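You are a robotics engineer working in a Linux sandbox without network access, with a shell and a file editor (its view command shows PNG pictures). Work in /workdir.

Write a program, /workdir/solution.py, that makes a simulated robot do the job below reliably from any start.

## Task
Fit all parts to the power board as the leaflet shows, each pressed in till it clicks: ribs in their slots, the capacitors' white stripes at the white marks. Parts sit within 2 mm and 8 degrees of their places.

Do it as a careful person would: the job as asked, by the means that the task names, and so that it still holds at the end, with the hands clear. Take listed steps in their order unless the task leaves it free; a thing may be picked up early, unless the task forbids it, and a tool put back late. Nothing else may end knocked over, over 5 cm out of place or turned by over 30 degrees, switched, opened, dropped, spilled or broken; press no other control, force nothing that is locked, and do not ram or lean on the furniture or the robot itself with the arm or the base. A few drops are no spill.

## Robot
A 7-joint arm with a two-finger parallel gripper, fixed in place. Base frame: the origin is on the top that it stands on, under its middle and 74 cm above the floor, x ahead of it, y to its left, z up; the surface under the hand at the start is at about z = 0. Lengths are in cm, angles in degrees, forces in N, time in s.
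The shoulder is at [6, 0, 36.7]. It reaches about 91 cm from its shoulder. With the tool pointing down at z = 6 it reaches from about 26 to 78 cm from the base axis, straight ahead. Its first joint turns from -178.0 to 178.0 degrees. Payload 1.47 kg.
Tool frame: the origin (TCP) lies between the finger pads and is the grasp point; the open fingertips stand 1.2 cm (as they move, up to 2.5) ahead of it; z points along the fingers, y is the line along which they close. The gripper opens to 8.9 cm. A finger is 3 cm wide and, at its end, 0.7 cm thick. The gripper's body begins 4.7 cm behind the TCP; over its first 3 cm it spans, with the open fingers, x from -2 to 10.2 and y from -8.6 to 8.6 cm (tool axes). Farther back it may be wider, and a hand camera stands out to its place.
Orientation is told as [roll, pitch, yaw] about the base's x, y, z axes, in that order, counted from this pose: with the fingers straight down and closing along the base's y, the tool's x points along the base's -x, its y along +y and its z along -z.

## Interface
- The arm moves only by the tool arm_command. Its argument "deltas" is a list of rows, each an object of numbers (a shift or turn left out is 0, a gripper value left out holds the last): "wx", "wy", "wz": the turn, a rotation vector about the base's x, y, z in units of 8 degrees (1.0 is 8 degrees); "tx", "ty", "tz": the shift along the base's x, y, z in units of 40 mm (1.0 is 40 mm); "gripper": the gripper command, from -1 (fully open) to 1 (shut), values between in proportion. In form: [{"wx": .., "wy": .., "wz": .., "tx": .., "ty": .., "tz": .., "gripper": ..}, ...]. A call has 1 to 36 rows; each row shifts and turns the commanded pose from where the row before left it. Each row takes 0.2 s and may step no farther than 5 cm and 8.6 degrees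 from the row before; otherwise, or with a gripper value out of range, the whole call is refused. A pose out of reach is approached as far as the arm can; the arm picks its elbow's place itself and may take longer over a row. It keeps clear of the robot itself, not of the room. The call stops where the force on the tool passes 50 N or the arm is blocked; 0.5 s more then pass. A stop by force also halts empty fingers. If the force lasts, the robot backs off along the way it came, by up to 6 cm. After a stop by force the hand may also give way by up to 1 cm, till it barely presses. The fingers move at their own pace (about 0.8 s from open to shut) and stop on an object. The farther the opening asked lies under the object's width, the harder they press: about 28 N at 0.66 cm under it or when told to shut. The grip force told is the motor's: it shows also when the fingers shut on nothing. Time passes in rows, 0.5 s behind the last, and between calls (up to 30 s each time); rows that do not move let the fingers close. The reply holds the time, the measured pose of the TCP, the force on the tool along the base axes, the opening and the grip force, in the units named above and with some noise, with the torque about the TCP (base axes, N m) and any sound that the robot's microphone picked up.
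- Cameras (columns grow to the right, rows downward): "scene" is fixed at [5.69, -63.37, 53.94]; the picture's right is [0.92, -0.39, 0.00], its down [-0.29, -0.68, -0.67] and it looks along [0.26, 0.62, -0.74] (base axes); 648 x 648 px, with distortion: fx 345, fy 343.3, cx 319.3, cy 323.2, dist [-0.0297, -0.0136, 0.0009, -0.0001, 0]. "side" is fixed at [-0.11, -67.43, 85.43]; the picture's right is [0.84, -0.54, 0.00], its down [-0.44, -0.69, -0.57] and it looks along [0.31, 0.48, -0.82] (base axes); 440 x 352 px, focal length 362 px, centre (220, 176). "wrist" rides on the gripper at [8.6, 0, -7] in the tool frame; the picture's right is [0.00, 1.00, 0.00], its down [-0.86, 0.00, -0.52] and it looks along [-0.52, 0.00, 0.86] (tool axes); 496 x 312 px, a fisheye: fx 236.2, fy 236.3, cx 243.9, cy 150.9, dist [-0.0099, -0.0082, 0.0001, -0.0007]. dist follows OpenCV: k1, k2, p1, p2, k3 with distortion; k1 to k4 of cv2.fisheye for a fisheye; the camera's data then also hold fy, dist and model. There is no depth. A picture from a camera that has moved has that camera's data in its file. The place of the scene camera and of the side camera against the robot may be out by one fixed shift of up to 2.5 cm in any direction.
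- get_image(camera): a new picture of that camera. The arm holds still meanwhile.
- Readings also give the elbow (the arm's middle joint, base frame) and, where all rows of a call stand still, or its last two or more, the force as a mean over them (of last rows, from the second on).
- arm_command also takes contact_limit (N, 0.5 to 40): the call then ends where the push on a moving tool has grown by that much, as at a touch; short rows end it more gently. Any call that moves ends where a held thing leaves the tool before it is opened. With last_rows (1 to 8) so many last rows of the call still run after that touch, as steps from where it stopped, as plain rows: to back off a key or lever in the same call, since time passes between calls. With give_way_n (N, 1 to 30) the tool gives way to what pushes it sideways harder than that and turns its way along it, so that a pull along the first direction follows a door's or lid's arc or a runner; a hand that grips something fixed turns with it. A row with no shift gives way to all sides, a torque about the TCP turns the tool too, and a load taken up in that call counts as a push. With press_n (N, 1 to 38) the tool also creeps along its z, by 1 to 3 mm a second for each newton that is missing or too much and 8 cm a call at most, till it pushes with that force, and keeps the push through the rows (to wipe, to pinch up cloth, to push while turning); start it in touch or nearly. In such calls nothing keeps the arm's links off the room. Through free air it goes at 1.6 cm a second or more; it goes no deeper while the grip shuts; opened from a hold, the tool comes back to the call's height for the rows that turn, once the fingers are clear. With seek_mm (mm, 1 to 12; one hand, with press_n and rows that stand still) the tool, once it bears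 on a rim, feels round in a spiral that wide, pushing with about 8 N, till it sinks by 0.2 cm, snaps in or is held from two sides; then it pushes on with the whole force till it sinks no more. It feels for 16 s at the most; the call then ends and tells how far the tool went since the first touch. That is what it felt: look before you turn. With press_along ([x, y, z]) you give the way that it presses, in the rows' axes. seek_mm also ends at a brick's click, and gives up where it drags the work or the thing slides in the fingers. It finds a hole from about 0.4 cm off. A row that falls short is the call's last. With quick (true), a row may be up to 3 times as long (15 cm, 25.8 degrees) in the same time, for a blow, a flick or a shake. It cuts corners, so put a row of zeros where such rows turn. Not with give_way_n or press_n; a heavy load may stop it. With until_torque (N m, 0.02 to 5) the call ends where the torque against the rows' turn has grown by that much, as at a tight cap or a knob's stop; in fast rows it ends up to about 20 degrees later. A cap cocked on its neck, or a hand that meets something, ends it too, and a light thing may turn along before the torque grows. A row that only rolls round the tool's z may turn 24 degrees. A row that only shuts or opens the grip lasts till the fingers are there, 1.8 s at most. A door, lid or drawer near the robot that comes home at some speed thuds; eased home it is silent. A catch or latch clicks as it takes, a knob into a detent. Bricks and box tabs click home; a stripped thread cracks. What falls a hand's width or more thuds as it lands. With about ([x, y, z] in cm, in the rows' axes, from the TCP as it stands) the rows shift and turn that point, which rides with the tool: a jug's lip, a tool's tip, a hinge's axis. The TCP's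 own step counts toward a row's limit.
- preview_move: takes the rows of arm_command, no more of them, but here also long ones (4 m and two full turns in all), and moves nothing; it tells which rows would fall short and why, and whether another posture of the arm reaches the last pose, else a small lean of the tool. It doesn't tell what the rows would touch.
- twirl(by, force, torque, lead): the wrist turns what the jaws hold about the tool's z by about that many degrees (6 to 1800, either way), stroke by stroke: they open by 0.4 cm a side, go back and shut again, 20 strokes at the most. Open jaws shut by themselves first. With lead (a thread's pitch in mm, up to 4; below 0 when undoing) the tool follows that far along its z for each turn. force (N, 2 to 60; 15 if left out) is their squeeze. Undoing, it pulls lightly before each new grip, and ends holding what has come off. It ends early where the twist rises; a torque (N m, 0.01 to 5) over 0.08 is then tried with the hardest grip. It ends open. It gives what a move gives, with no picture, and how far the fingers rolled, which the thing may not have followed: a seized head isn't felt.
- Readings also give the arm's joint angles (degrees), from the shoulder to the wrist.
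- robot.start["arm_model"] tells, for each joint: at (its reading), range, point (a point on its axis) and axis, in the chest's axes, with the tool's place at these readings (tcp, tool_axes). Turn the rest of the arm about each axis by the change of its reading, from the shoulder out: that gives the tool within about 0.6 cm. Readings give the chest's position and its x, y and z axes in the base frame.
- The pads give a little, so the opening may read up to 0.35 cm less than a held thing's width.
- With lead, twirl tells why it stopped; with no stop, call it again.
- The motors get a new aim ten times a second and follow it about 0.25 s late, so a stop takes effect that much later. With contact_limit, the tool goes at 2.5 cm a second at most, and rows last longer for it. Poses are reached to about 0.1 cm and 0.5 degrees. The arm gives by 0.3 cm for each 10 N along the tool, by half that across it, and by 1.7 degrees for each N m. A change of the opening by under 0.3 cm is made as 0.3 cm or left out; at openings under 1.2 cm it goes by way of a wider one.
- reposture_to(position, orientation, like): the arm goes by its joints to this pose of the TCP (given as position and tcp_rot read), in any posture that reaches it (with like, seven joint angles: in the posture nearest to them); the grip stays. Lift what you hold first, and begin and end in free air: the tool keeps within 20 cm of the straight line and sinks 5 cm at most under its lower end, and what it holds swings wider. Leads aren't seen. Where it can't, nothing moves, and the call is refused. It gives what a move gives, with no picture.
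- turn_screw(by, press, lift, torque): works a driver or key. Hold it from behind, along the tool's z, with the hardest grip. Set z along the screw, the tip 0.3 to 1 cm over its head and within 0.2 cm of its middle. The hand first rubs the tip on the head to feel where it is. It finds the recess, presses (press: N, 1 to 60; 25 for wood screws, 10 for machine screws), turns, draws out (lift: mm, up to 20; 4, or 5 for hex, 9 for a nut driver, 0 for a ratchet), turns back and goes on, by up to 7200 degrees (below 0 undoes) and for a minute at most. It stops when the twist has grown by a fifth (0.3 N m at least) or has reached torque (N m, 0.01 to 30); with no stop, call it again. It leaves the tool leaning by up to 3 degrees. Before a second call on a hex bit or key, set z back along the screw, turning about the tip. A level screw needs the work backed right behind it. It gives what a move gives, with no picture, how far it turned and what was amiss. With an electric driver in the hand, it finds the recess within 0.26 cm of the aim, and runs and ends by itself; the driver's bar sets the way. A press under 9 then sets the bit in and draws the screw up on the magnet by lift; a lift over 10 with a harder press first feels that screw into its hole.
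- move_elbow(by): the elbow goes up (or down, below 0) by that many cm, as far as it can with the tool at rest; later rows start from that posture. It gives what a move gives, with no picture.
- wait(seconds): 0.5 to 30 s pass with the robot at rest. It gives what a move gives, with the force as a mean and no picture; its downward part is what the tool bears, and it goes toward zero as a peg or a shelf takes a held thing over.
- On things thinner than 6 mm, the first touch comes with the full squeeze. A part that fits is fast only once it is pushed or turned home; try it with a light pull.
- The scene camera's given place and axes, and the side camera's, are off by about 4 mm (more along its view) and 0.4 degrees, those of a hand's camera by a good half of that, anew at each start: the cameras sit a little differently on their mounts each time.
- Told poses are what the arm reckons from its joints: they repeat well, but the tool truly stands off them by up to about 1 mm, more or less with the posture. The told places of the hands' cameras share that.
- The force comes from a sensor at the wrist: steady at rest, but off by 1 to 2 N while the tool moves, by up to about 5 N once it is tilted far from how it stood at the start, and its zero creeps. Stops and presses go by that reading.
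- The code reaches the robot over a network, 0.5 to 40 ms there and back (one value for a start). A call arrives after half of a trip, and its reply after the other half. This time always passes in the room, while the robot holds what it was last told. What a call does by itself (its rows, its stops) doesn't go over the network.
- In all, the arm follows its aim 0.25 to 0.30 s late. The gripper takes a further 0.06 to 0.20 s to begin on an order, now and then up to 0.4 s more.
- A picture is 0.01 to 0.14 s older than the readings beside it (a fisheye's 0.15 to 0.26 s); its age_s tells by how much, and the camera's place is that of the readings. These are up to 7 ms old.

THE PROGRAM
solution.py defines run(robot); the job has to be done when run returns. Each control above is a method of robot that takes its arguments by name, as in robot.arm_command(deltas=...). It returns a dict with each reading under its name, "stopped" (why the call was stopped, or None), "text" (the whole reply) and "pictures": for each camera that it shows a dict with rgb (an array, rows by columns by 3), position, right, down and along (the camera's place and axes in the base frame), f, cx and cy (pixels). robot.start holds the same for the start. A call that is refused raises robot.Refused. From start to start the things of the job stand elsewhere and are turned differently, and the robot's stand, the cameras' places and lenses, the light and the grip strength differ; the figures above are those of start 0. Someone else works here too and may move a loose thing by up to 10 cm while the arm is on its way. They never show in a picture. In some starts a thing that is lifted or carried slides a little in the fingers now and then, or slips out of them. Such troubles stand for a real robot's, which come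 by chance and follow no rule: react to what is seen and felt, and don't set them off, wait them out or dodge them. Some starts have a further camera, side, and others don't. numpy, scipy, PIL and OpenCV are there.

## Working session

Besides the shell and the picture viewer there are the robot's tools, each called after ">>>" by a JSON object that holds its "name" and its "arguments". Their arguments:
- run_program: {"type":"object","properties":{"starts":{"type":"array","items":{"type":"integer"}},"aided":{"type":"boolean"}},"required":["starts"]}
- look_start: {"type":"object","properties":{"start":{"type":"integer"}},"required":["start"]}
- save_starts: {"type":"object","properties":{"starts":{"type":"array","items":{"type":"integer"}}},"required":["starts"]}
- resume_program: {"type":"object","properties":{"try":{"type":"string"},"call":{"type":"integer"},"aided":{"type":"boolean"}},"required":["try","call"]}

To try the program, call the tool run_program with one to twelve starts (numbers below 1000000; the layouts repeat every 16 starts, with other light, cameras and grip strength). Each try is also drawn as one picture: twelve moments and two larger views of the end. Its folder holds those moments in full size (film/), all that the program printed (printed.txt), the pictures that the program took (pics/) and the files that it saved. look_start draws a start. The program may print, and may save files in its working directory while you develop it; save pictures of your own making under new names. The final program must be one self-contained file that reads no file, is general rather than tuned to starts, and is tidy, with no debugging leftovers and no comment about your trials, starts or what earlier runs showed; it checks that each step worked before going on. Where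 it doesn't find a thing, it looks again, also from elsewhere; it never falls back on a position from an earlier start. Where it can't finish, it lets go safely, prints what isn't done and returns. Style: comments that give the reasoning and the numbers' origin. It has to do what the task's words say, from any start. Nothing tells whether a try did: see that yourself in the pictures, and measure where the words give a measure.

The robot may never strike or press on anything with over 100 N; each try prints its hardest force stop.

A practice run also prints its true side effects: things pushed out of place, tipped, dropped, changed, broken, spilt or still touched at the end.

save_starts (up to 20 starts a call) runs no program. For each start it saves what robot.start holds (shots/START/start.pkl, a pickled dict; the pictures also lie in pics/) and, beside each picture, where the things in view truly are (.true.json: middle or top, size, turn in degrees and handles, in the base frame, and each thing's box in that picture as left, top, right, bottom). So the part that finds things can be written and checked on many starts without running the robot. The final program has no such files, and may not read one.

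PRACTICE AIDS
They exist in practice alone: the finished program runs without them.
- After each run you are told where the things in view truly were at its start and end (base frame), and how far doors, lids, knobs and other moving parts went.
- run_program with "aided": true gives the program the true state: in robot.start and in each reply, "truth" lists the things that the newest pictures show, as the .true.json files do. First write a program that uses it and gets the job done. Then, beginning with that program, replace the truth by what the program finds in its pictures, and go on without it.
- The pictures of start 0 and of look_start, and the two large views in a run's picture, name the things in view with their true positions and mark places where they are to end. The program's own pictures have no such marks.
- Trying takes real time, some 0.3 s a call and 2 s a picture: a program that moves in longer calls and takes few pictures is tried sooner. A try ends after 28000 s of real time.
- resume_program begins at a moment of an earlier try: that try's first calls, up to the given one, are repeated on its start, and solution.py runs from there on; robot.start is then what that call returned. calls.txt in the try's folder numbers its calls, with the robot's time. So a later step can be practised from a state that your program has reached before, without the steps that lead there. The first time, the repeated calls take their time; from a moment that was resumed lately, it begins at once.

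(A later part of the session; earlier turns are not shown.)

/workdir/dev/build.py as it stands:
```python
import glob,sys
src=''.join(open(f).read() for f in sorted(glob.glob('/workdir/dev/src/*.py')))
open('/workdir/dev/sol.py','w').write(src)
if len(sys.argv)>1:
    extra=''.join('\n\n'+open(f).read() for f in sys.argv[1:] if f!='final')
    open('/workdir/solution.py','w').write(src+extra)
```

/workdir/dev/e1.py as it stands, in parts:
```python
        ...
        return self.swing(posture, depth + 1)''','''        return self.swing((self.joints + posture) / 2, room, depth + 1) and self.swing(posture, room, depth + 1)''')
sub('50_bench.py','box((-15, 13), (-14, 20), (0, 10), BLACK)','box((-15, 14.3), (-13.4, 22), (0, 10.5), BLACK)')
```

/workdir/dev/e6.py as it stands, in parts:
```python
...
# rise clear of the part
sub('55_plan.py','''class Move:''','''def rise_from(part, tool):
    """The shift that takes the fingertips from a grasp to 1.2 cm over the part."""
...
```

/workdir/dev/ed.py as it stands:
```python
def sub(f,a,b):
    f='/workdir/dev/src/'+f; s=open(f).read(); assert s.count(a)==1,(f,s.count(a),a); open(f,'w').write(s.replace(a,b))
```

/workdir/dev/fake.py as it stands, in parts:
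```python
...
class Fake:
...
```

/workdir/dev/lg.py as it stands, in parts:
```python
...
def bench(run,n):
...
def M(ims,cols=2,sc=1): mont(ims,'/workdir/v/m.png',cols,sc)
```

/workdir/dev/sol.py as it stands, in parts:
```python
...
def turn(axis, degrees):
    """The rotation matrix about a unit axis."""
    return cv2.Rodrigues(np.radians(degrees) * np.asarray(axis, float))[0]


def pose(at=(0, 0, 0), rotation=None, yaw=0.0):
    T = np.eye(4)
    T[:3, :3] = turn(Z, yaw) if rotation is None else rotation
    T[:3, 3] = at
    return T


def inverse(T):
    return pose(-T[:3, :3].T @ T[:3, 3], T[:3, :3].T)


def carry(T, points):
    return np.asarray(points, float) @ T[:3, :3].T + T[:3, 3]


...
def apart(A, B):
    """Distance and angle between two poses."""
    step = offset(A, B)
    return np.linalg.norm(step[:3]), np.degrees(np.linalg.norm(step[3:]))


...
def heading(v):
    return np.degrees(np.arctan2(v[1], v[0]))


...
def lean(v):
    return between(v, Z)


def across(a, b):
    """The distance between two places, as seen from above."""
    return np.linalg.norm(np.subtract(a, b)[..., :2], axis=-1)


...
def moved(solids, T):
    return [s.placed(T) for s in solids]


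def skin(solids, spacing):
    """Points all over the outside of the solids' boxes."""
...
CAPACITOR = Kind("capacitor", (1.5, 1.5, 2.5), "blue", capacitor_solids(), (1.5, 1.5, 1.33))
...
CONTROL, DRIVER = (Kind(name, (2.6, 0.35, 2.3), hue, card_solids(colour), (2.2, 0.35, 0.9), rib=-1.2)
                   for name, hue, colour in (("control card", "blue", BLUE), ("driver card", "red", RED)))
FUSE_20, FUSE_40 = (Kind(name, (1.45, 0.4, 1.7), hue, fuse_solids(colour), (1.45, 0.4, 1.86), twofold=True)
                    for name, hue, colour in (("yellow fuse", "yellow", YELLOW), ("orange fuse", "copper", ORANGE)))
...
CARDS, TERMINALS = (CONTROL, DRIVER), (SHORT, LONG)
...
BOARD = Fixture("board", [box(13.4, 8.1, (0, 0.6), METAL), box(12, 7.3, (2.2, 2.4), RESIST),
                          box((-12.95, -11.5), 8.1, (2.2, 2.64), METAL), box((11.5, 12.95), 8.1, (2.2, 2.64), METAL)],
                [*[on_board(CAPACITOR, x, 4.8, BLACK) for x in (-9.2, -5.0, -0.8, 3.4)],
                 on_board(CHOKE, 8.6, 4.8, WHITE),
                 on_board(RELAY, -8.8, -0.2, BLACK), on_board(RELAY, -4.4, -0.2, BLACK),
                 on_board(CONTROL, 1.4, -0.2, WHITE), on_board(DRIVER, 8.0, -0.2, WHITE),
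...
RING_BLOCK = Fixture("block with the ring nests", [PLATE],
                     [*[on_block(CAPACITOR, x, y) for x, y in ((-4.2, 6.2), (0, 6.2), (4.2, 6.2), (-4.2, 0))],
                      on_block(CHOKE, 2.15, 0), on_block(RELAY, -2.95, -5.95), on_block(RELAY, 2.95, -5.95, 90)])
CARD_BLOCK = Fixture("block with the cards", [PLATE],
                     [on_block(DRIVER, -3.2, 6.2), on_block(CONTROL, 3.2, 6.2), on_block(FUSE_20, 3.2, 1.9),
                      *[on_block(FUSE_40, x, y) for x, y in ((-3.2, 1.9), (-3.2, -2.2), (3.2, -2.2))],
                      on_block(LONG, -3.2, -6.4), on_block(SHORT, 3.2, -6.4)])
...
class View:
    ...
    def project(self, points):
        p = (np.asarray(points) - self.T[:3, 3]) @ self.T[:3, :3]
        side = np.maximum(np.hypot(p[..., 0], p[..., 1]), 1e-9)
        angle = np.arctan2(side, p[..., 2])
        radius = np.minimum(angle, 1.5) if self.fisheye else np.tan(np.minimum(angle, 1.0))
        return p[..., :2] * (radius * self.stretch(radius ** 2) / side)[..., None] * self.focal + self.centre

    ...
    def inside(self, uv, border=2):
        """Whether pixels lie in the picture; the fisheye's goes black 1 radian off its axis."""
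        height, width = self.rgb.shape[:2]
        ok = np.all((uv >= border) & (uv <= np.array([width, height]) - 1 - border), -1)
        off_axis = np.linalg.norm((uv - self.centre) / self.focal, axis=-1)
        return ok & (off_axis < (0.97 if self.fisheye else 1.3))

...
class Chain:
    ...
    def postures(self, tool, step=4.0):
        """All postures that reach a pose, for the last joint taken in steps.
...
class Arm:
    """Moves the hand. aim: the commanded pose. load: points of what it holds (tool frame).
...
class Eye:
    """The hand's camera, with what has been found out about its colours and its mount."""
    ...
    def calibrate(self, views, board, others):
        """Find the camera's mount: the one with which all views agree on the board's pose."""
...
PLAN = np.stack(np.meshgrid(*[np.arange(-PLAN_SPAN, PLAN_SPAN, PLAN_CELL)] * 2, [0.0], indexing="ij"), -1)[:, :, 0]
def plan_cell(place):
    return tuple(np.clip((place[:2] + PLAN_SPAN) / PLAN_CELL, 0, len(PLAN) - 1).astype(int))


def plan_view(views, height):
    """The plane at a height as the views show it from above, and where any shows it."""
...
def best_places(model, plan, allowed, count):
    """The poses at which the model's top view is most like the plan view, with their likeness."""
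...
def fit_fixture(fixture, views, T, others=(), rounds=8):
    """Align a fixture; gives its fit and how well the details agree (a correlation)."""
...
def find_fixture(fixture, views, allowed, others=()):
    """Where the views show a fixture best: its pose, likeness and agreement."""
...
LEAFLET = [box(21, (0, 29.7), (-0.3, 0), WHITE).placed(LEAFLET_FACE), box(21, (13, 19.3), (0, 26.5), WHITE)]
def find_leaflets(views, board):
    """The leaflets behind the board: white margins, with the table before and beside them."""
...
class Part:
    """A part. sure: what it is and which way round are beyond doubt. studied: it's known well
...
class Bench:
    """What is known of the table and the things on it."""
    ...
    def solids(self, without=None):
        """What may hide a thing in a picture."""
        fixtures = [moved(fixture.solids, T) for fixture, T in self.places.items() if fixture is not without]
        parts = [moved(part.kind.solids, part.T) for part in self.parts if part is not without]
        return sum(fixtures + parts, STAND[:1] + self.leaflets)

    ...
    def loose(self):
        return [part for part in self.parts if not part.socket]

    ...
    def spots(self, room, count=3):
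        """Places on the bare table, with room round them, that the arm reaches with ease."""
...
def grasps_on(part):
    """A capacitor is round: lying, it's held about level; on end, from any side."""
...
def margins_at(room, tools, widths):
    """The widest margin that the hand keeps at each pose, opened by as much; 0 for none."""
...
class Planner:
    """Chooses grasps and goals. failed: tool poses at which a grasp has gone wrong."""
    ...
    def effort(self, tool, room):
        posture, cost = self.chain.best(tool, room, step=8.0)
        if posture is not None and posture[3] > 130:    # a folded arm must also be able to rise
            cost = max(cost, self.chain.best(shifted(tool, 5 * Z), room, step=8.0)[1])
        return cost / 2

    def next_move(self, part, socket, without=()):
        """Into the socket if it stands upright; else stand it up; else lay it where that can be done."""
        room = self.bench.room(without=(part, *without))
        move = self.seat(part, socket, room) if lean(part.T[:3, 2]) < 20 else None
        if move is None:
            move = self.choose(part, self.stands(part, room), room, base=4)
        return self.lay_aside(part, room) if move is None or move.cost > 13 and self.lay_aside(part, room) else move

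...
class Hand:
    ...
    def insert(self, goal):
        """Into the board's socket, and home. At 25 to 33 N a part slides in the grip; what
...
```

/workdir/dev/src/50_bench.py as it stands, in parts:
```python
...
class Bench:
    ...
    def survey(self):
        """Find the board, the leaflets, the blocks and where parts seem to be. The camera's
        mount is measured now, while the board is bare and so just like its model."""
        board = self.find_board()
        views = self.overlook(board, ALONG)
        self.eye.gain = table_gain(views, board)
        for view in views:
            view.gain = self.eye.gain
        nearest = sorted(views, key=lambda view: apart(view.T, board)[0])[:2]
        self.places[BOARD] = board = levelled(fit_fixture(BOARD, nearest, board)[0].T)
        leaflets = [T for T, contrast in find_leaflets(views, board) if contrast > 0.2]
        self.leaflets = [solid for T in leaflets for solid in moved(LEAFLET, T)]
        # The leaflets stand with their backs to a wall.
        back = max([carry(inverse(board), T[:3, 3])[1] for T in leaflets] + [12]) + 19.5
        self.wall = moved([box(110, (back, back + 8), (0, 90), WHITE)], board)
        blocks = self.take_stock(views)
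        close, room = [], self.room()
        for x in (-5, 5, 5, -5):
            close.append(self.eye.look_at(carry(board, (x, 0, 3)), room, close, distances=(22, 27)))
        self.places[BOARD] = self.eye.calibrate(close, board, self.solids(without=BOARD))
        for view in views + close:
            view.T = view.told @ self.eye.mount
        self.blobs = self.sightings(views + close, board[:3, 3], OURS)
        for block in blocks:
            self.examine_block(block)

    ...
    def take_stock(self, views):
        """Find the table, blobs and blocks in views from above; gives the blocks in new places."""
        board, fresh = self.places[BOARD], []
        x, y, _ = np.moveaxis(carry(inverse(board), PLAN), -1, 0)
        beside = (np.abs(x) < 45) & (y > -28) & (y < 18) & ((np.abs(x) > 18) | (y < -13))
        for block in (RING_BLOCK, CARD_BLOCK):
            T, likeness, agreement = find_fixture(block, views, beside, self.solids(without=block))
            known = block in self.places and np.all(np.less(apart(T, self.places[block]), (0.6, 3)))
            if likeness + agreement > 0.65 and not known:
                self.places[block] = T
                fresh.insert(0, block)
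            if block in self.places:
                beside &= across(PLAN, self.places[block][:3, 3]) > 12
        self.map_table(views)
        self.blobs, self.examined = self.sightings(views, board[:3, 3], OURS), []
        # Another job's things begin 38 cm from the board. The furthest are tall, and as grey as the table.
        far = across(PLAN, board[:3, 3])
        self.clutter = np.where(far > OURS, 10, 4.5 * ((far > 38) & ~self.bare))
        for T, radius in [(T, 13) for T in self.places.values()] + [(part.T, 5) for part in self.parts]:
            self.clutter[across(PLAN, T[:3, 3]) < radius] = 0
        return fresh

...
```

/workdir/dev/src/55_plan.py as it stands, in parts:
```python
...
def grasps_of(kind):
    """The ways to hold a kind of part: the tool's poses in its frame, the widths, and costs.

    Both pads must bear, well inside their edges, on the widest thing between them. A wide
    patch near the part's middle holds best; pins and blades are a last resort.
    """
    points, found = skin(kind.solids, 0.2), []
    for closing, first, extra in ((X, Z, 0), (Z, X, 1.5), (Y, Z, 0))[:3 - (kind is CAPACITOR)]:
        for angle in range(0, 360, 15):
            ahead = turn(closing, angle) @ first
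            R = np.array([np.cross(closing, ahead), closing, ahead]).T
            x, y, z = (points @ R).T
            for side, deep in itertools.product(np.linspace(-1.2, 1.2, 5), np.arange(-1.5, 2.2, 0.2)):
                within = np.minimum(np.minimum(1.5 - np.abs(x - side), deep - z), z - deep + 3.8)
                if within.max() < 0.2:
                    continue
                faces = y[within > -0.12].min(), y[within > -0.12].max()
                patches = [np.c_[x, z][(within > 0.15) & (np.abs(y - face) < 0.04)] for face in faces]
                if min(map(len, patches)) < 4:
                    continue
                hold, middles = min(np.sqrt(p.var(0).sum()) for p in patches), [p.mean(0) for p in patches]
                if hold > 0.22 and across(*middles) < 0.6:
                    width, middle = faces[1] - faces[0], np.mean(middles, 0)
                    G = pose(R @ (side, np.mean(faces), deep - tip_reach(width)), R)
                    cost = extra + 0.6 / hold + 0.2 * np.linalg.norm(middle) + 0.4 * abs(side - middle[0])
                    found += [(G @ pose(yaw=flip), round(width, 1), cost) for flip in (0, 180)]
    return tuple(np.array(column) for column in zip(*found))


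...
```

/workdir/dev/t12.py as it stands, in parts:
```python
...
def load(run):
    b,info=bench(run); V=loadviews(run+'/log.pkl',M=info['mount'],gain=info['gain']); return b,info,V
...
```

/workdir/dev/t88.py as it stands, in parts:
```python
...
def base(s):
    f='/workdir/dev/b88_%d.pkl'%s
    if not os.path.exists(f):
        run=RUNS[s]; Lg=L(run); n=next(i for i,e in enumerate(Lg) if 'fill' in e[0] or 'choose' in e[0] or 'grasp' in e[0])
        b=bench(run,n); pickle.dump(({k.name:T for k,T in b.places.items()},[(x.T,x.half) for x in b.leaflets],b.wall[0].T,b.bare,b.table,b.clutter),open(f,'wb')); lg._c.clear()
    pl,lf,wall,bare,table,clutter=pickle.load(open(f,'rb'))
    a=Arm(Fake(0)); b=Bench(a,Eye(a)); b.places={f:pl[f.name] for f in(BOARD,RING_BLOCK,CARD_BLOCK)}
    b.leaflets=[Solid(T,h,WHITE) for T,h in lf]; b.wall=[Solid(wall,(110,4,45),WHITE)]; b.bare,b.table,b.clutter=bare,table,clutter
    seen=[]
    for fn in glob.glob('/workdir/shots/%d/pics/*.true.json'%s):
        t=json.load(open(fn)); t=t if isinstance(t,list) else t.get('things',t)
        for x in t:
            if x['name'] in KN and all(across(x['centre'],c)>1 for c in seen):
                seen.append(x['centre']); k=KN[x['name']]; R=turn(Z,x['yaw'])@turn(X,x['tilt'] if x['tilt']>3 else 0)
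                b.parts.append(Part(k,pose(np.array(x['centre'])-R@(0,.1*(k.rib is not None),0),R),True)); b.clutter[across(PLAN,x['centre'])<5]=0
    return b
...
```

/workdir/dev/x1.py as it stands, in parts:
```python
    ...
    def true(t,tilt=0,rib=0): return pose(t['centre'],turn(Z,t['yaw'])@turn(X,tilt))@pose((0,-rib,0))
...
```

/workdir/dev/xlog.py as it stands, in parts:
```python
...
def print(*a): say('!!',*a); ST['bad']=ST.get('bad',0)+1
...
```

```bash
cd /workdir/dev; sed -i "s/n=next(i for i,e in enumerate(Lg) if 'fill' in e\[0\] or 'choose' in e\[0\] or 'grasp' in e\[0\])/n=next(i for i,e in enumerate(Lg) if len(e[4]['places'])==3 and 'grasp' in e[0])/" t88.py; python3 t88.py 13 14 15 & cat > t89.py <<'EOF'
from t88 import *
b=base(3); P=Planner(b); part=[p for p in b.loose() if p.kind is CAPACITOR and p.T[0,3]>48][0]
b2=bench('017_start19',59); p2=[p for p in b2.loose() if p.kind is CAPACITOR][0]; print(part.T.round(2),p2.T.round(2))
b.parts=[part]
for bb,pp in ((b,part),(b,p2)):
  room=bb.room(without=[part]); G,w,c=grasps_on(pp); tools=pp.T@G; ln=lean(-tools[:,:3,2]); ok=(ln<70)&(np.abs(tools[:,2,1])<.65)
  m=margins_at(room,tools[ok],w[ok]); seen={}
  for T,ww,mm in zip(tools[ok][m>0],w[ok][m>0],m[m>0]):
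    k=(ww,*np.round(T[:3,2],1),round(T[0,0],1))
    if k not in seen: seen[k]=(round(float(P.effort(T,room)),1),len(b.arm.chain.postures(T)),float(mm))
  print(ok.sum(),(m>0).sum(),len(seen),[(np.array(k).tolist(),v) for k,v in seen.items() if v[1]][:12])
  m=P.next_move(pp,BOARD.sockets[3],[part]); print(m and (m.cost,m.width,m.margin,(pp.T@m.G).round(2)))
print(b.arm.chain.low,b.arm.chain.high)
EOF
python3 t89.py; wait; grep -n "SURVEY" ../runs/017_start29/log.txt | cut -c1-300
```

```text
[[ 0.98  0.   -0.19 50.3 ]
 [-0.19  0.   -0.98 67.6 ]
 [ 0.    1.    0.    1.5 ]
 [ 0.    0.    0.    1.  ]] [[ 0.02  0.19 -0.98 50.11]
 [ 0.11  0.98  0.19 67.51]
 [ 0.99 -0.12  0.    1.45]
 [ 0.    0.    0.    1.  ]]
6324 687 70 []
None
6324 734 76 [([2.9, 0.3, 0.3, -0.9, -0.9], (0.3, 12, 0.4)), ([2.9, 0.5, 0.2, -0.8, 0.8], (0.3, 14, 0.4)), ([2.9, 0.5, 0.2, -0.8, -0.8], (0.3, 14, 0.4)), ([2.9, 0.7, 0.1, -0.7, 0.6], (0.6, 11, 0.25)), ([2.9, 0.7, 0.1, -0.7, -0.6], (0.5, 11, 0.1))]
(np.float64(11.463072124471978), np.float64(2.9), np.float64(0.4), array([[-0.82,  0.18,  0.55, 47.77],
       [ 0.33,  0.92,  0.2 , 67.05],
       [-0.47,  0.34, -0.81,  3.93],
       [ 0.  ,  0.  ,  0.  ,  1.  ]]))
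[-165. -106. -165.   32. -140.  -85. -165.] [165. 108. 165. 153. 140. 168. 165.]
1:  61 SURVEY #12 mount [-0.1   0.39 -0.93][-0.1  0.2 -0. ] ['[ 35.97 -29.    -0.01][  -0.1   -0.1 -180. ]', '[  7.81 -29.58  -0.  ][0. 0. 5.]'] leaf ['[ 35.58 -59.44  13.25][  0.   0. 180.]', '[-29.84 -57.15  13.25][  0.    0.  179.2]'] ['ora', 'ora', 'yel', 'con', 'dri', 'ora'] real 108
66: 522 SURVEY #62 mount [-0.1   0.39 -0.93][-0.1  0.2 -0. ] ['[ 35.97 -29.    -0.01][  -0.1   -0.1 -180. ]', '[ 57.09 -25.63  -0.  ][  0.    0.  177.7]', '[  7.81 -29.63  -0.  ][   0.     0.  -175.2]'] leaf ['[ 35.58 -59.44  13.25][  0.   0. 180.]', '[-29.84 -57.15  13.25][  0.    0.  179.2]'] ['or
143: 965 SURVEY #117 mount [-0.1   0.39 -0.93][-0.1  0.2 -0. ] ['[ 35.97 -29.    -0.01][  -0.1   -0.1 -180. ]', '[ 57.09 -25.63  -0.  ][  0.    0.  177.7]', '[  7.81 -29.63  -0.  ][   0.     0.  -175.2]'] leaf ['[ 35.58 -59.44  13.25][  0.   0. 180.]', '[-29.84 -57.15  13.25][  0.    0.  179.2]'] ['
149:1116 SURVEY #143 mount [-0.1   0.39 -0.93][-0.1  0.2 -0. ] ['[ 35.97 -29.    -0.01][  -0.1   -0.1 -180. ]', '[ 57.09 -25.63  -0.  ][  0.    0.  177.7]', '[  7.81 -29.63  -0.  ][   0.     0.  -175.2]'] leaf ['[ 35.58 -59.44  13.25][  0.   0. 180.]', '[-29.84 -57.15  13.25][  0.    0.  179.2]'] ['
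255:1604 SURVEY #197 mount [-0.1   0.39 -0.93][-0.1  0.2 -0. ] ['[ 35.97 -29.    -0.01][  -0.1   -0.1 -180. ]', '[ 57.09 -25.63  -0.  ][  0.    0.  177.7]', '[  7.81 -29.63  -0.  ][   0.     0.  -175.2]'] leaf ['[ 35.58 -59.44  13.25][  0.   0. 180.]', '[-29.84 -57.15  13.25][  0.    0.  179.2]'] ['Traceback (most recent call last):
  File "/workdir/dev/t88.py", line 22, in <module>
    b=base(s); P=Planner(b); o=[]; t0=time.time()
  File "/workdir/dev/t88.py", line 10, in base
    a=Arm(Fake(0)); b=Bench(a,Eye(a)); b.places={f:pl[f.name] for f in(BOARD,RING_BLOCK,CARD_BLOCK)}
                                                   ~~^^^^^^^^
KeyError: 'block with the cards'
```

```bash
cd /workdir/dev; rm b88_13.pkl; cat > t90.py <<'EOF'
from lg import *
import json,glob,sys
S=pickle.load(open('surveys.pkl','rb'))
def truth(s):
    o=[]
    for fn in glob.glob('/workdir/shots/%d/pics/*.true.json'%s):
        t=json.load(open(fn)); t=t if isinstance(t,list) else t.get('things',t)
        o+=[pose(np.array(x['centre'])*[1,1,0],yaw=x['yaw']) for x in t if 'kitting' in x['name']]
    return o
for run in list(S)[int(sys.argv[1])::2]:
    vs,board,_=S[run]; tr=truth(int(run.split('start')[1])%16)
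    a=Arm(Fake(0)); b=Bench(a,Eye(a)); b.places[BOARD]=board; b.leaflets=[s for T,c in find_leaflets(vs,board) if c>.2 for s in moved(LEAFLET,T)]
    x,y,_=np.moveaxis(carry(inverse(board),PLAN),-1,0); beside=(np.abs(x)<45)&(y>-28)&(y<18)&((np.abs(x)>18)|(y<-13)); o=[]
    for block in (RING_BLOCK,CARD_BLOCK):
        T,l,g=find_fixture(block,vs,beside,b.solids(without=block))
        e=min((apart(T,t) for t in tr),key=lambda e:e[0]) if T is not None and tr else (99,99)
        o.append('%.2f+%.2f err %.1f %.0f %s'%(l,g,*e,'' if l+g>.65 and e[0]<1 and e[1]<4 else '<<<'))
        if l+g>.65: b.places[block]=T; beside&=across(PLAN,T[:3,3])>12
    print(run,' | '.join(o),flush=True)
EOF
(python3 t90.py 0 > /tmp/a.txt 2>&1 &  python3 t90.py 1 > /tmp/b.txt 2>&1; wait); sort /tmp/a.txt /tmp/b.txt
```

```text
014_start1 0.65+0.39 err 0.2 0  | 0.66+0.26 err 51.5 24 <<<
014_start12 0.64+0.42 err 99.0 99 <<< | 0.69+0.38 err 99.0 99 <<<
014_start3 0.71+0.49 err 45.7 26 <<< | 0.70+0.43 err 0.4 0 
014_start6 0.61+0.52 err 99.0 99 <<< | 0.68+0.40 err 99.0 99 <<<
015_start0 0.66+0.48 err 99.0 99 <<< | 0.72+0.31 err 99.0 99 <<<
015_start10 0.65+0.47 err 49.3 7 <<< | 0.75+0.50 err 0.2 0 
015_start2 0.74+0.34 err 99.0 99 <<< | 0.70+0.31 err 99.0 99 <<<
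015_start3 0.70+0.49 err 45.7 26 <<< | 0.70+0.41 err 0.4 0 
015_start4 0.63+0.32 err 99.0 99 <<< | 0.69+0.37 err 99.0 99 <<<
015_start5 0.69+0.44 err 0.3 1  | 0.72+0.51 err 52.7 7 <<<
015_start7 0.70+0.24 err 99.0 99 <<< | 0.68+0.27 err 99.0 99 <<<
015_start8 0.73+0.41 err 99.0 99 <<< | 0.74+0.42 err 99.0 99 <<<
016_start16 0.69+0.53 err 99.0 99 <<< | 0.72+0.35 err 99.0 99 <<<
016_start21 0.69+0.37 err 0.1 1  | 0.73+0.38 err 53.0 7 <<<
016_start25 0.60+0.26 err 0.5 1  | 0.68+0.31 err 46.3 7 <<<
016_start27 0.69+0.45 err 99.0 99 <<< | 0.70+0.35 err 99.0 99 <<<
016_start30 0.70+0.62 err 99.0 99 <<< | 0.60+0.31 err 99.0 99 <<<
016_start31 0.67+0.36 err 99.0 99 <<< | 0.66+0.30 err 99.0 99 <<<
017_start17 0.62+0.34 err 0.4 0  | 0.65+0.28 err 51.1 24 <<<
017_start19 0.70+0.45 err 45.5 26 <<< | 0.73+0.40 err 0.5 0 
017_start22 0.60+0.55 err 99.0 99 <<< | 0.67+0.44 err 99.0 99 <<<
017_start25 0.60+0.25 err 0.5 1  | 0.68+0.32 err 46.3 7 <<<
017_start26 0.66+0.61 err 49.2 7 <<< | 0.73+0.50 err 0.2 0 
017_start28 0.60+0.09 err 99.0 99 <<< | 0.67+0.34 err 99.0 99 <<<
017_start29 0.60+0.08 err 99.0 99 <<< | 0.35+0.08 err 99.0 99 <<<
017_start31 0.68+0.33 err 99.0 99 <<< | 0.66+0.30 err 99.0 99 <<<
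```

```bash
cd /workdir/dev; cat > t91.py <<'EOF'
from lg import *
S=pickle.load(open('surveys.pkl','rb')); ims=[]
for run in ('017_start28','017_start29'):
    vs,board,_=S[run]
    a=Arm(Fake(0)); b=Bench(a,Eye(a)); b.places[BOARD]=board; b.leaflets=[s for T,c in find_leaflets(vs,board) if c>.2 for s in moved(LEAFLET,T)]
    x,y,_=np.moveaxis(carry(inverse(board),PLAN),-1,0); beside=(np.abs(x)<45)&(y>-28)&(y<18)&((np.abs(x)>18)|(y<-13))
    for block in (RING_BLOCK,CARD_BLOCK):
        plan,seen=plan_view(vs,1.3)
        for l,T in best_places(block,plan,beside&seen,4):
            near_=sorted((v for v in vs if v.inside(v.project(T[:3,3]))),key=lambda v:apart(v.T,T)[0])
            print(run,block.name[-5:],'%.2f'%l,T[:2,3],round(heading(T[:3,0])),[(lambda f:(f[0].T[:2,3].round(1).tolist(),round(heading(f[0].T[:3,0])),round(float(f[1]),2)))(fit_fixture(block,near_[:2],w,b.solids())) for w in (T,T@pose(yaw=180))])
    i,j=plan_cell(board[:3,3]); ims.append(cv2.resize(plan[i-90:i+90,j-60:j+60].transpose(1,0,2)[::-1].clip(0,255).astype(np.uint8)[...,::-1],None,fx=4,fy=4,interpolation=cv2.INTER_CUBIC))
M(ims,2)
EOF
python3 t91.py; grep -h SURVEY ../runs/017_start28/log.txt | cut -c1-220
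```

```text
017_start28 nests 0.61 [62. 26.] 4 [([62.1, 25.9], 4, 0.04), ([61.9, 25.7], -177, 0.03)]
017_start28 nests 0.60 [15.  32.5] 0 [([15.0, 32.9], 0, 0.09), ([15.1, 32.9], -180, 0.02)]
017_start28 nests 0.53 [62. 26.] -176 [([61.9, 25.7], -177, 0.03), ([62.1, 25.9], 4, 0.04)]
017_start28 nests 0.46 [18. 30.] -88 [([17.7, 30.3], -90, 0.07), ([18.0, 30.5], 90, 0.0)]
017_start28 cards 0.67 [62. 26.] 4 [([62.1, 26.2], 4, 0.34), ([62.1, 25.9], -176, 0.2)]
017_start28 cards 0.65 [62. 26.] -176 [([62.1, 25.9], -176, 0.2), ([62.1, 26.2], 4, 0.34)]
017_start28 cards 0.39 [18.  30.5] -88 [([18.1, 30.5], -89, -0.05), ([18.4, 30.6], 92, 0.03)]
017_start28 cards 0.36 [60.  28.5] 88 [([60.3, 28.6], 90, 0.03), ([60.6, 28.6], -89, 0.02)]
017_start29 nests 0.60 [  7.5 -30. ] -176 [([7.4, -29.7], -175, 0.04), ([7.5, -29.7], 5, 0.08)]
017_start29 nests 0.55 [  8. -30.] 4 [([7.9, -29.6], 5, 0.1), ([7.4, -29.7], -175, 0.04)]
017_start29 nests 0.45 [ 57. -26.] 172 [([57.1, -25.7], 174, 0.13), ([57.1, -25.6], -5, 0.14)]
017_start29 nests 0.42 [  9.5 -27.5] -92 [([9.8, -27.6], -92, 0.02), ([9.9, -27.6], 90, 0.0)]
017_start29 cards 0.69 [  7.5 -30. ] -176 [([7.5, -30.1], -175, 0.25), ([7.4, -29.8], 5, 0.15)]
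017_start29 cards 0.69 [  7.5 -30. ] 4 [([7.4, -29.8], 5, 0.15), ([7.5, -30.1], -175, 0.25)]
017_start29 cards 0.36 [ 10. -32.] -84 [([10.3, -32.0], -83, 0.02), ([10.3, -32.0], 98, 0.0)]
017_start29 cards 0.34 [  8. -30.] 68 [([8.4, -30.2], 72, 0.05), ([8.5, -30.2], -107, 0.04)]
  77 SURVEY #15 mount [ 0.07  0.16 -0.97][ 0.2 -0.1 -0.1] ['[39.09 34.07 -0.01][-0.  -0.  -0.2]', '[15.32 32.78 -0.  ][0. 0. 0.]', '[61.94 25.95 -0.  ][0.  0.  4.1]'] leaf ['[46.18 61.44 13.25][0.  0.  0.5]', '[104.63  6
 953 SURVEY #108 mount [ 0.07  0.16 -0.97][ 0.2 -0.1 -0.1] ['[39.09 34.07 -0.01][-0.  -0.  -0.2]', '[15.32 32.78 -0.  ][0. 0. 0.]', '[61.94 25.95 -0.  ][0.  0.  4.1]'] leaf ['[46.18 61.44 13.25][0.  0.  0.5]', '[104.63  
```

View /workdir/v/m.png

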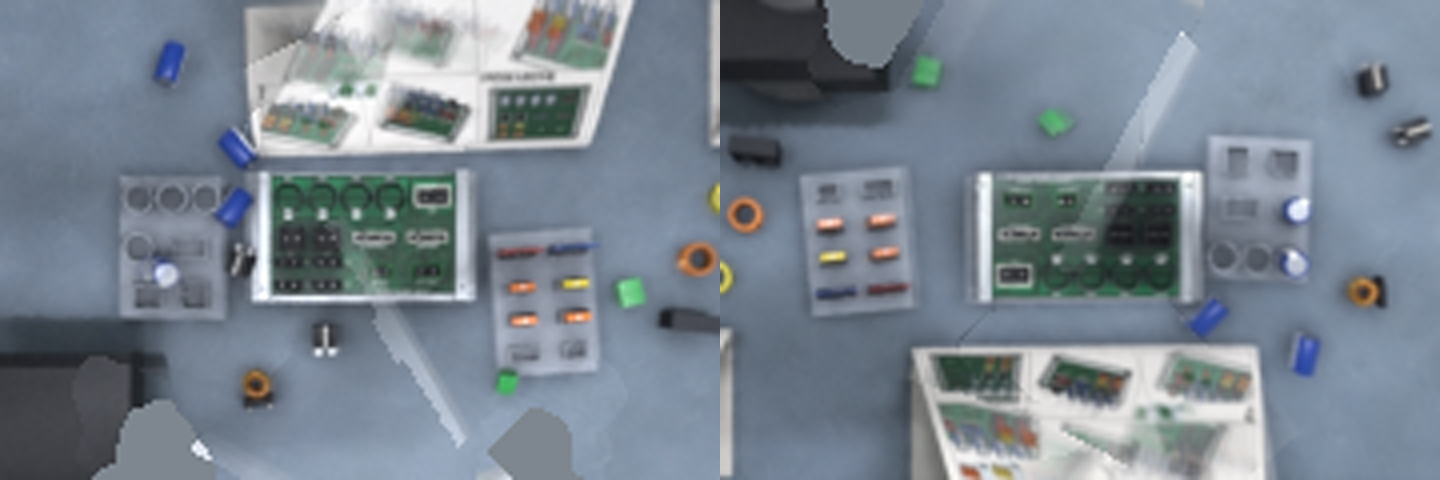

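```bash
cd /workdir/dev; cat > t90.py <<'EOF'
from lg import *
import re,sys
S=pickle.load(open('surveys.pkl','rb'))
for run in list(S)[int(sys.argv[1])::2]:
    vs,board,_=S[run]; ln=[l for l in open('/workdir/runs/%s/log.txt'%run) if 'SURVEY' in l]
    nums=lambda t:[float(x) for x in re.findall(r'-?\d+\.?\d*',t)]
    m=nums(ln[0].split('mount')[1].split('leaf')[0]); mount=pose(m[:3],Rotation.from_euler('xyz',m[3:6],degrees=True).as_matrix()); board=pose(m[6:9],yaw=m[11])
    m=nums(ln[-1].split('mount')[1].split('leaf')[0]); tr=[pose(m[k:k+3],yaw=m[k+5]) for k in (12,18)]
    for v in vs: v.T=v.told@mount
    a=Arm(Fake(0)); b=Bench(a,Eye(a)); b.places[BOARD]=board; b.leaflets=[s for T,c in find_leaflets(vs,board) if c>.2 for s in moved(LEAFLET,T)]
    x,y,_=np.moveaxis(carry(inverse(board),PLAN),-1,0); beside=(np.abs(x)<45)&(y>-28)&(y<18)&((np.abs(x)>18)|(y<-13)); o=[]
    for block,t in ((CARD_BLOCK,tr[1]),(RING_BLOCK,tr[0])):
        T,l,g=find_fixture(block,vs,beside,b.solids(without=block)); e=apart(T,t)
        T2,l2,g2=find_fixture(block,vs,beside&(across(PLAN,T[:3,3])>12),b.solids(without=block))
        o.append('%.2f+%.2f err %.1f %.0f next %.2f+%.2f %s'%(l,g,*e,l2,g2,'' if l+g>.65 and e[0]<1 and e[1]<4 else '<<<'))
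        if l+g>.65: b.places[block]=T; beside&=across(PLAN,T[:3,3])>12
    print(run,' | '.join(o),flush=True)
EOF
(python3 t90.py 0 > /tmp/a.txt 2>&1 &  python3 t90.py 1 > /tmp/b.txt 2>&1; wait); sort /tmp/a.txt /tmp/b.txt
```

```text
014_start1 0.68+0.33 err 0.1 0 next 0.49+0.10  | 0.65+0.51 err 0.0 0 next 0.23+0.17 
014_start12 0.70+0.38 err 0.2 0 next 0.50+0.11  | 0.65+0.45 err 0.1 0 next 0.29+0.00 
014_start3 0.72+0.47 err 0.1 0 next 0.49+0.11  | 0.70+0.49 err 0.1 0 next 0.26+0.10 
014_start6 0.66+0.40 err 0.0 0 next 0.40+0.19  | 0.63+0.52 err 0.1 0 next 0.24+0.13 
015_start0 0.70+0.30 err 0.6 1 next 0.47+0.08  | 0.65+0.53 err 0.7 1 next 0.20+0.09 
015_start10 0.75+0.50 err 0.0 0 next 0.47+0.09  | 0.65+0.45 err 0.2 0 next 0.23+0.08 
015_start2 0.70+0.30 err 0.1 0 next 0.53+0.17  | 0.75+0.34 err 0.1 0 next 0.27+0.00 
015_start3 0.71+0.46 err 0.1 0 next 0.49+0.11  | 0.69+0.49 err 0.2 1 next 0.26+0.08 
015_start4 0.71+0.35 err 0.2 0 next 0.53+0.14  | 0.64+0.32 err 0.3 0 next 0.25+0.14 
015_start5 0.73+0.52 err 0.3 0 next 0.50+0.08  | 0.70+0.48 err 0.2 0 next 0.28+0.00 
015_start7 0.68+0.27 err 0.2 0 next 0.50+0.12  | 0.69+0.47 err 0.1 0 next 0.22+0.14 
015_start8 0.75+0.45 err 0.3 0 next 0.56+0.13  | 0.74+0.51 err 0.1 0 next 0.24+0.09 
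016_start16 0.71+0.35 err 0.1 0 next 0.47+0.08  | 0.66+0.57 err 0.1 0 next 0.22+0.09 
016_start21 0.73+0.39 err 0.3 0 next 0.49+0.04  | 0.68+0.42 err 0.1 0 next 0.22+0.07 
016_start25 0.67+0.32 err 0.3 0 next 0.46+0.13  | 0.62+0.33 err 0.1 0 next 0.22+0.08 
016_start27 0.73+0.39 err 0.1 0 next 0.50+0.11  | 0.68+0.51 err 0.1 1 next 0.24+0.12 
016_start30 0.60+0.42 err 0.3 0 next 0.52+0.11  | 0.73+0.63 err 0.1 0 next 0.24+0.33 
016_start31 0.67+0.32 err 0.2 0 next 0.52+0.13  | 0.71+0.41 err 0.0 0 next 0.22+0.14 
017_start17 0.67+0.33 err 0.0 0 next 0.49+0.11  | 0.65+0.48 err 0.2 0 next 0.25+0.16 
017_start19 0.74+0.44 err 0.1 0 next 0.52+0.15  | 0.71+0.49 err 0.1 0 next 0.22+0.21 
017_start22 0.67+0.44 err 0.1 0 next 0.39+0.11  | 0.60+0.50 err 0.1 0 next 0.25+0.29 
017_start25 0.67+0.32 err 0.3 0 next 0.45+0.14  | 0.62+0.33 err 0.1 0 next 0.22+0.10 
017_start26 0.72+0.51 err 0.0 0 next 0.45+0.10  | 0.64+0.63 err 0.2 1 next 0.30+0.00 
017_start28 0.70+0.39 err 0.1 0 next 0.48+0.10  | 0.64+0.50 err 0.1 0 next 0.31+0.00 
017_start29 0.71+0.33 err 0.2 0 next 0.37+0.14  | 0.48+0.29 err 0.2 2 next 0.25+0.00 
017_start31 0.67+0.33 err 0.2 0 next 0.52+0.10  | 0.71+0.41 err 0.0 0 next 0.22+0.16 
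```

```bash
cd /workdir/dev; cat > /tmp/e4.py <<'EOF'
from ed import sub
sub('50_bench.py','''        blocks = self.take_stock(views)
        close, room = [], self.room()
''','''        self.take_stock(views)      # roughly, to keep clear of things
        close, room = [], self.room()
''')
sub('50_bench.py','''        self.places[BOARD] = self.eye.calibrate(close, board, self.solids(without=BOARD))
        for view in views + close:
            view.T = view.told @ self.eye.mount
''','''        self.places = {BOARD: self.eye.calibrate(close, board, self.solids(without=BOARD))}
        for view in views + close:
            view.T = view.told @ self.eye.mount
        blocks = self.take_stock(views)
''')
sub('50_bench.py','''        for block in (RING_BLOCK, CARD_BLOCK):
            T, likeness''','''        # In its place a block scores well over these; the two share one plate, so the plainer goes last.
        for block, enough in ((CARD_BLOCK, 0.8), (RING_BLOCK, 0.65)):
            T, likeness''')
sub('50_bench.py','''likeness + agreement > 0.65 and not known:
                self.places[block] = T
                fresh.insert(0, block)''','''likeness + agreement > enough and not known:
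                self.places[block] = T
                fresh.append(block)''')
EOF
PYTHONPATH=. python3 /tmp/e4.py; python3 build.py; python3 t88.py 13 14 15; cat src/20_vision.py | sed -n 1,60p
```

```text
13 15 cap 1F | cap 1F | cap 10L | cap 11L | rin 9U | rel 9L | rel 10L | sho 11L | lon 15L 16s
14 15 cap 11L | cap 11U | cap 11L | cap 18L | rin 14L | rel 7U | rel 8U | sho 10U | lon 9U 6s
15 15 cap 1F | cap 8U | cap 11L | cap 13L | rin 11L | rel 8U | rel 9U | sho 13L | lon 10L 8s


# --------------------------------------------------------------------------- vision

def blur(image, sigma):
    return cv2.GaussianBlur(image, (0, 0), sigma)


def slopes_of(image):
    return [cv2.Sobel(image, -1, *order, ksize=1, scale=0.5) for order in ((1, 0), (0, 1))]


def grow(mask, pixels):
    size = 2 * int(round(pixels)) + 1
    return cv2.dilate(mask.astype(np.uint8), cv2.getStructuringElement(cv2.MORPH_ELLIPSE, (size, size))) > 0


def fill(image, known, sigma):
    """The image carried on smoothly from its known pixels into the others."""
    known = known.astype(np.float32)
    total, weight = 1e-9 * TABLE.astype(np.float32), 1e-9
    for scale, share in ((1, 1), (3, 1e-2), (8, 1e-4)):
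        total = total + share * blur(image * known[..., None], sigma * scale)
        weight = weight + share * blur(known, sigma * scale)[..., None]
    return total / weight


def hue_mask(image, hue):
    """The pixels that show a part's colour. The limits lie midway between its ratios of red
    and blue to green and those of the table (0.9, 1.12)."""
    r, g, b = np.moveaxis(image + 8, -1, 0)
    r, b = r / g, b / g
    if hue == "blue":
        return (b > 1.45) & (r < 1.0)
    if hue == "green":
        return (r < 0.7) & (b < 0.8)
    if hue == "pure green":     # midway between a terminal block's (0.6) and the bluer board's (0.75)
        return (r < 0.7) & (b < 0.66)
    if hue == "copper":
        return (r > 1.2) & (b < 0.9)
    if hue == "yellow":
        return (r > 0.9) & (r <= 1.2) & (b < 0.7)
    if hue == "red":
        return (r > 1.35) & (b >= 0.9)
    return (r > 0.87) & (r < 1.15) & (b > 0.9) & (b < 1.25) & (g < np.where(b < 1.08 * r, 110, 62))


class View:
    """A picture with its camera. mount corrects the told place of the hand's camera."""

    def __init__(self, picture, mount=np.eye(4), gain=1.0):
        axes = np.array([picture["right"], picture["down"], picture["along"]], float).T
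        self.told = pose(picture["position"], Rotation.from_matrix(axes).as_matrix())
        self.T = self.told @ mount
        self.rgb = picture["rgb"]
        self.gain = gain
        self.focal = np.array([picture["f"], picture.get("fy", picture["f"])])
        self.centre = np.array([picture["cx"], picture["cy"]])
        self.fisheye = picture.get("model") == "fisheye"
        self.k = np.array(picture.get("dist", np.zeros(5)), float)
```

```bash
cd /workdir/dev; cat > t92.py <<'EOF'
from t88 import *
b=base(2); P=Planner(b); b.parts=[p for p in b.parts if p.kind in (CONTROL,DRIVER,FUSE_20,FUSE_40)][:0]
spot=b.spots(b.room())[0][0]; print(spot)
for kind,Rs in ((FUSE_40,[turn(X,90)]),(CONTROL,[turn(X,91),turn(X,-97)])):
  so=[s for s in BOARD.sockets if s.kind is kind][0]
  for R in Rs:
    for yaw in (0,90,180,270):
        T=pose(spot,turn(Z,yaw)@R); T[2,3]=-(kind.points@T[2,:3]).min(); p=Part(kind,T,True); b.parts=[p]; o=[]
        for k in range(4):
            t0=time.time(); m=P.next_move(p,so)
            if not m: o.append('NONE'); break
            o.append('%.0f w%.1f lean %.0f->%.0f %s z%.1f (%.0fs)'%(m.cost,m.width,lean(-(p.T@m.G)[:3,2]),lean(-(m.goal.T@m.G)[:3,2]),'F' if m.goal.final else 'U' if m.goal.T[2,2]>.9 else 'L',m.goal.T[2,3],time.time()-t0)); p.T=m.goal.T
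            if m.goal.final: break
        print(kind.name,yaw,round(T[2,3],2),' | '.join(o))
EOF
python3 t92.py
```

```text
[51.5 -5.   0. ]
orange fuse 0 0.4 10 w2.9 lean 60->30 U z1.7 (1s) | 1 w0.8 lean 0->0 F z4.1 (0s)
orange fuse 90 0.4 10 w2.9 lean 0->0 L z0.4 (0s) | 10 w2.9 lean 60->30 U z1.7 (0s) | 1 w0.8 lean 0->0 F z4.1 (0s)
orange fuse 180 0.4 10 w2.9 lean 60->30 U z1.7 (0s) | 1 w0.8 lean 0->0 F z4.1 (0s)
orange fuse 270 0.4 12 w2.9 lean 60->30 U z1.7 (0s) | 1 w0.8 lean 0->0 F z4.1 (0s)
control card 0 0.41 11 w5.1 lean 1->0 L z0.4 (1s) | 10 w5.1 lean 0->0 L z0.4 (0s) | 10 w5.1 lean 0->0 L z0.4 (0s) | 10 w5.1 lean 0->0 L z0.4 (0s)
control card 90 0.41 10 w5.1 lean 1->0 L z0.4 (0s) | 10 w5.1 lean 0->0 L z0.4 (0s) | 10 w5.1 lean 0->0 L z0.4 (0s) | 10 w5.1 lean 0->0 L z0.4 (0s)
control card 180 0.41 11 w5.1 lean 1->0 L z0.4 (0s) | 10 w5.1 lean 0->0 L z0.4 (0s) | 10 w5.1 lean 0->0 L z0.4 (0s) | 10 w5.1 lean 0->0 L z0.4 (0s)
control card 270 0.41 11 w5.1 lean 1->0 L z0.4 (0s) | 10 w5.1 lean 0->0 L z0.4 (0s) | 10 w5.1 lean 0->0 L z0.4 (0s) | 10 w5.1 lean 0->0 L z0.4 (0s)
control card 0 0.41 12 w5.1 lean 7->0 L z0.6 (0s) | 11 w5.1 lean 0->0 L z0.6 (0s) | 11 w5.1 lean 0->0 L z0.6 (0s) | 11 w5.1 lean 0->0 L z0.6 (0s)
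control card 90 0.41 12 w5.1 lean 7->0 L z0.6 (0s) | 11 w5.1 lean 0->0 L z0.6 (0s) | 11 w5.1 lean 0->0 L z0.6 (0s) | 11 w5.1 lean 0->0 L z0.6 (0s)
control card 180 0.41 12 w5.1 lean 7->0 L z0.6 (0s) | 11 w5.1 lean 0->0 L z0.6 (0s) | 11 w5.1 lean 0->0 L z0.6 (0s) | 11 w5.1 lean 0->0 L z0.6 (0s)
control card 270 0.41 12 w5.1 lean 7->0 L z0.6 (0s) | 11 w5.1 lean 0->0 L z0.6 (0s) | 11 w5.1 lean 0->0 L z0.6 (0s) | 11 w5.1 lean 0->0 L z0.6 (0s)
```

```bash
cd /workdir/dev; cat > /tmp/e5.py <<'EOF'
from ed import sub
sub('55_plan.py','''    points, found = skin(kind.solids, 0.2), []
''','''    points, found = skin(kind.solids, 0.2), []
    inset, least = (0.03, 0.12) if kind in CARDS else (0.15, 0.22)      # a card that lies flat offers very little
''')
sub('55_plan.py','''(within > 0.15) & (np.abs''','''(within > inset) & (np.abs''')
sub('55_plan.py','''if hold > 0.22 and''','''if hold > least and''')
EOF
PYTHONPATH=. python3 /tmp/e5.py; python3 build.py; python3 t92.py | tail -8; grep -n -A28 "SOCKET 7" ../runs/017_start31/log.txt | cut -c1-190; tail -5 ../runs/017_start31/log.txt | cut -c1-200
```

```text
control card 0 0.41 12 w5.1 lean 61->30 U z2.3 (1s) | 1 w0.2 lean 0->0 F z4.7 (0s)
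control card 90 0.41 10 w5.1 lean 1->0 L z0.4 (0s) | 12 w5.1 lean 60->30 U z2.3 (0s) | 1 w0.2 lean 0->0 F z4.7 (0s)
control card 180 0.41 12 w5.1 lean 61->30 U z2.3 (0s) | 1 w0.2 lean 0->0 F z4.7 (0s)
control card 270 0.41 11 w5.1 lean 1->0 L z0.4 (0s) | 12 w5.1 lean 60->30 U z2.3 (0s) | 1 w0.2 lean 0->0 F z4.7 (0s)
control card 0 0.41 12 w5.1 lean 7->0 L z0.6 (0s) | 10 w5.1 lean 60->30 U z2.3 (0s) | 1 w0.2 lean 0->0 F z4.7 (0s)
control card 90 0.41 12 w5.1 lean 7->0 L z0.6 (0s) | 10 w5.1 lean 60->30 U z2.3 (0s) | 1 w0.2 lean 0->0 F z4.7 (0s)
control card 180 0.41 12 w5.1 lean 7->0 L z0.6 (0s) | 10 w5.1 lean 60->30 U z2.3 (0s) | 1 w0.2 lean 0->0 F z4.7 (0s)
control card 270 0.41 12 w5.1 lean 7->0 L z0.6 (0s) | 10 w5.1 lean 60->30 U z2.3 (0s) | 1 w0.2 lean 0->0 F z4.7 (0s)
174: 925 SOCKET 7 control card real 932
175- 925 TAKE control card at [  6. -39.   3.] cost 1.5 w 0.2 mg 0.60 lean 0->0 board FINAL
176- 932   hover #115 moved [ 0.17 -0.01 -0.  ] ERR[ 0.21 -0.03 -0.02] tilt 0/0 yaw 1
177- 936   took w 0.19 grip 25
178- 944   hold #116 sh 0.55 e 0.91 aside 0.79 tip 4 gain 1.01 d [0.08 1.11 0.  ] ERR[ 0.33  0.03 -1.1 ] tilt 0/0 yaw -0 SLID
179- 944   socket d [ 0.06 -0.01] e 0.49
180- 946   hold #117 sh 0.48 e 0.77 aside 0.12 tip 2 gain 0.97 d [0. 0. 0.] ERR[ 0.25 -0.01 -1.13] tilt 0/0 yaw -0 SLID
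181- 946   socket d [-0.04 -0.05] e 0.49
182- 951   touch f [-0. -0.  1.] off [ 0.09 -0.05 -0.2 ] 
183- 953   press f [-1.  2. 13.] off [ 0.11 -0.09 -0.21] 
184- 956   bear  1@-0.11 side N 0 drift 0.02 rot 0.0
185- 956   let go at [ 34.43 -33.7    4.44] f [-0. -0.  1.]
186- 970   bear TIP 0@0.84 0@0.43 0@0.02 0@-0.39 0@-0.40 side N 0 drift 0.37 rot 0.1
187- 972   press_home control card False
188- 972 !! control card: it doesn't go home
189- 984 EXAMINE [ 35. -34.   5.] #118-120 contr ERR[ 0.03 -0.    0.02] tilt 90/90 yaw 1 []
190- 984 TAKE control card at [ 33. -34.   4.] cost 14.0 w 4.4 mg 0.40 lean 17->15 table[54. -3.] lying
191- 994   hover #121 moved [-0.01  0.   -0.  ] ERR[0.02 0.   0.02] tilt 90/90 yaw 1
192- 999   took w 4.40 grip 28
193-1006   hold #122 sh 0.34 e 0.48 aside 0.04 tip 5 gain 0.94 d [0. 0. 0.] ERR[ 0.03 -0.02  0.02] tilt 90/90 yaw 1 
194-1010   touch f [-0.  0.  0.] off [0.01 0.   0.01] 
195-1010   let go at [54.51 -3.    0.56] f [-1. -0.  0.]
196-1025 EXAMINE [54. -3.  1.] #123-125 contr ERR[ 0.03 -0.05 -0.07] tilt 91/94 yaw -0 []
197-1025 SHOVE [54.52  1.35  3.23][180.   0.  -0.] [54.52 -5.85  3.23]
198-1043   shoved to [54.53 -2.01  9.25]
199-1053 EXAMINE [55. -8.  2.] #126-128  []
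200-1053 !! control card: the fingers can't get at it
201-1053 SHOVE [54.89 -0.04  3.23][180.   0. -10.] [53.64 -7.13  3.23]
202-1071   shoved to [54.48 -2.42  9.27]
1141 EXAMINE [54. -1.  2.] #135-137  []
1141 !! control card: the fingers can't get at it
1141 !! Stopped: the control card can't be fitted
1148 !! Not fitted: control card, driver card, yellow fuse, orange fuse, orange fuse, orange fuse, short terminal block, long terminal block
1148 END fitted 7 troubles 7 sim 1148 real 1096
```

```bash
cd /workdir/dev; cat build.py; head -30 xp1.py; grep -n -E "^ *[0-9]+" ../runs/017_start31/calls.txt | awk '{print}' | grep -E " 10(0[6-9]|1[0-6])\.[0-9]" | cut -c1-120
```

```text
import glob,sys
src=''.join(open(f).read() for f in sorted(glob.glob('/workdir/dev/src/*.py')))
open('/workdir/dev/sol.py','w').write(src)
if len(sys.argv)>1:
    extra=''.join('\n\n'+open(f).read() for f in sys.argv[1:] if f!='final')
    open('/workdir/solution.py','w').write(src+extra)
def run(robot):
    f=open('out.txt','w')
    print(robot.start['text'][:900],file=f)
    for c in ('scene','wrist'): cv2.imwrite('x_%s.png'%c,robot.get_image(camera=c)['pictures'][c]['rgb'][...,::-1])
    st=dict(pickle_start); st.update({k:v for k,v in robot.start.items() if k!='arm_model'}); robot.start.update(st)
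    arm=Arm(robot); room=Room(STAND+[tube(6,0,(0,12),95,WHITE)])
    arm.glide(shifted(arm.aim,12*Z)); R=turn(Y,45)@DOWN
    arm.travel(pose((30,-6,18),R),room); arm.set_opening(4); arm.glide(pose((15,-6,18),R))
    arm.glide(pose((15,-6,6),R),rest=1); print(arm.tool[:3,3],arm.stopped,file=f)
    o=robot.arm_command(deltas=[{'tz':-.2}]); print(o['text'][:700],file=f)
    o=robot.arm_command(deltas=[{'tz':.5}]); print(o['position'],o['stopped'],file=f)
    o=robot.arm_command(deltas=[{'tz':1}]*2); print(o['position'],o['stopped'],file=f)
import pickle
pickle_start={'arm_model':pickle.load(open('/workdir/shots/0/start.pkl','rb'))['arm_model']}
647:647 1006.0 s arm_command
648:648 1006.0 s get_image
649:649 1007.8 s arm_command
650:650 1008.8 s arm_command
651:651 1010.4 s arm_command
652:652 1012.0 s arm_command
653:653 1013.6 s arm_command
654:654 1016.3 s arm_command
655:655 1016.3 s get_image
```

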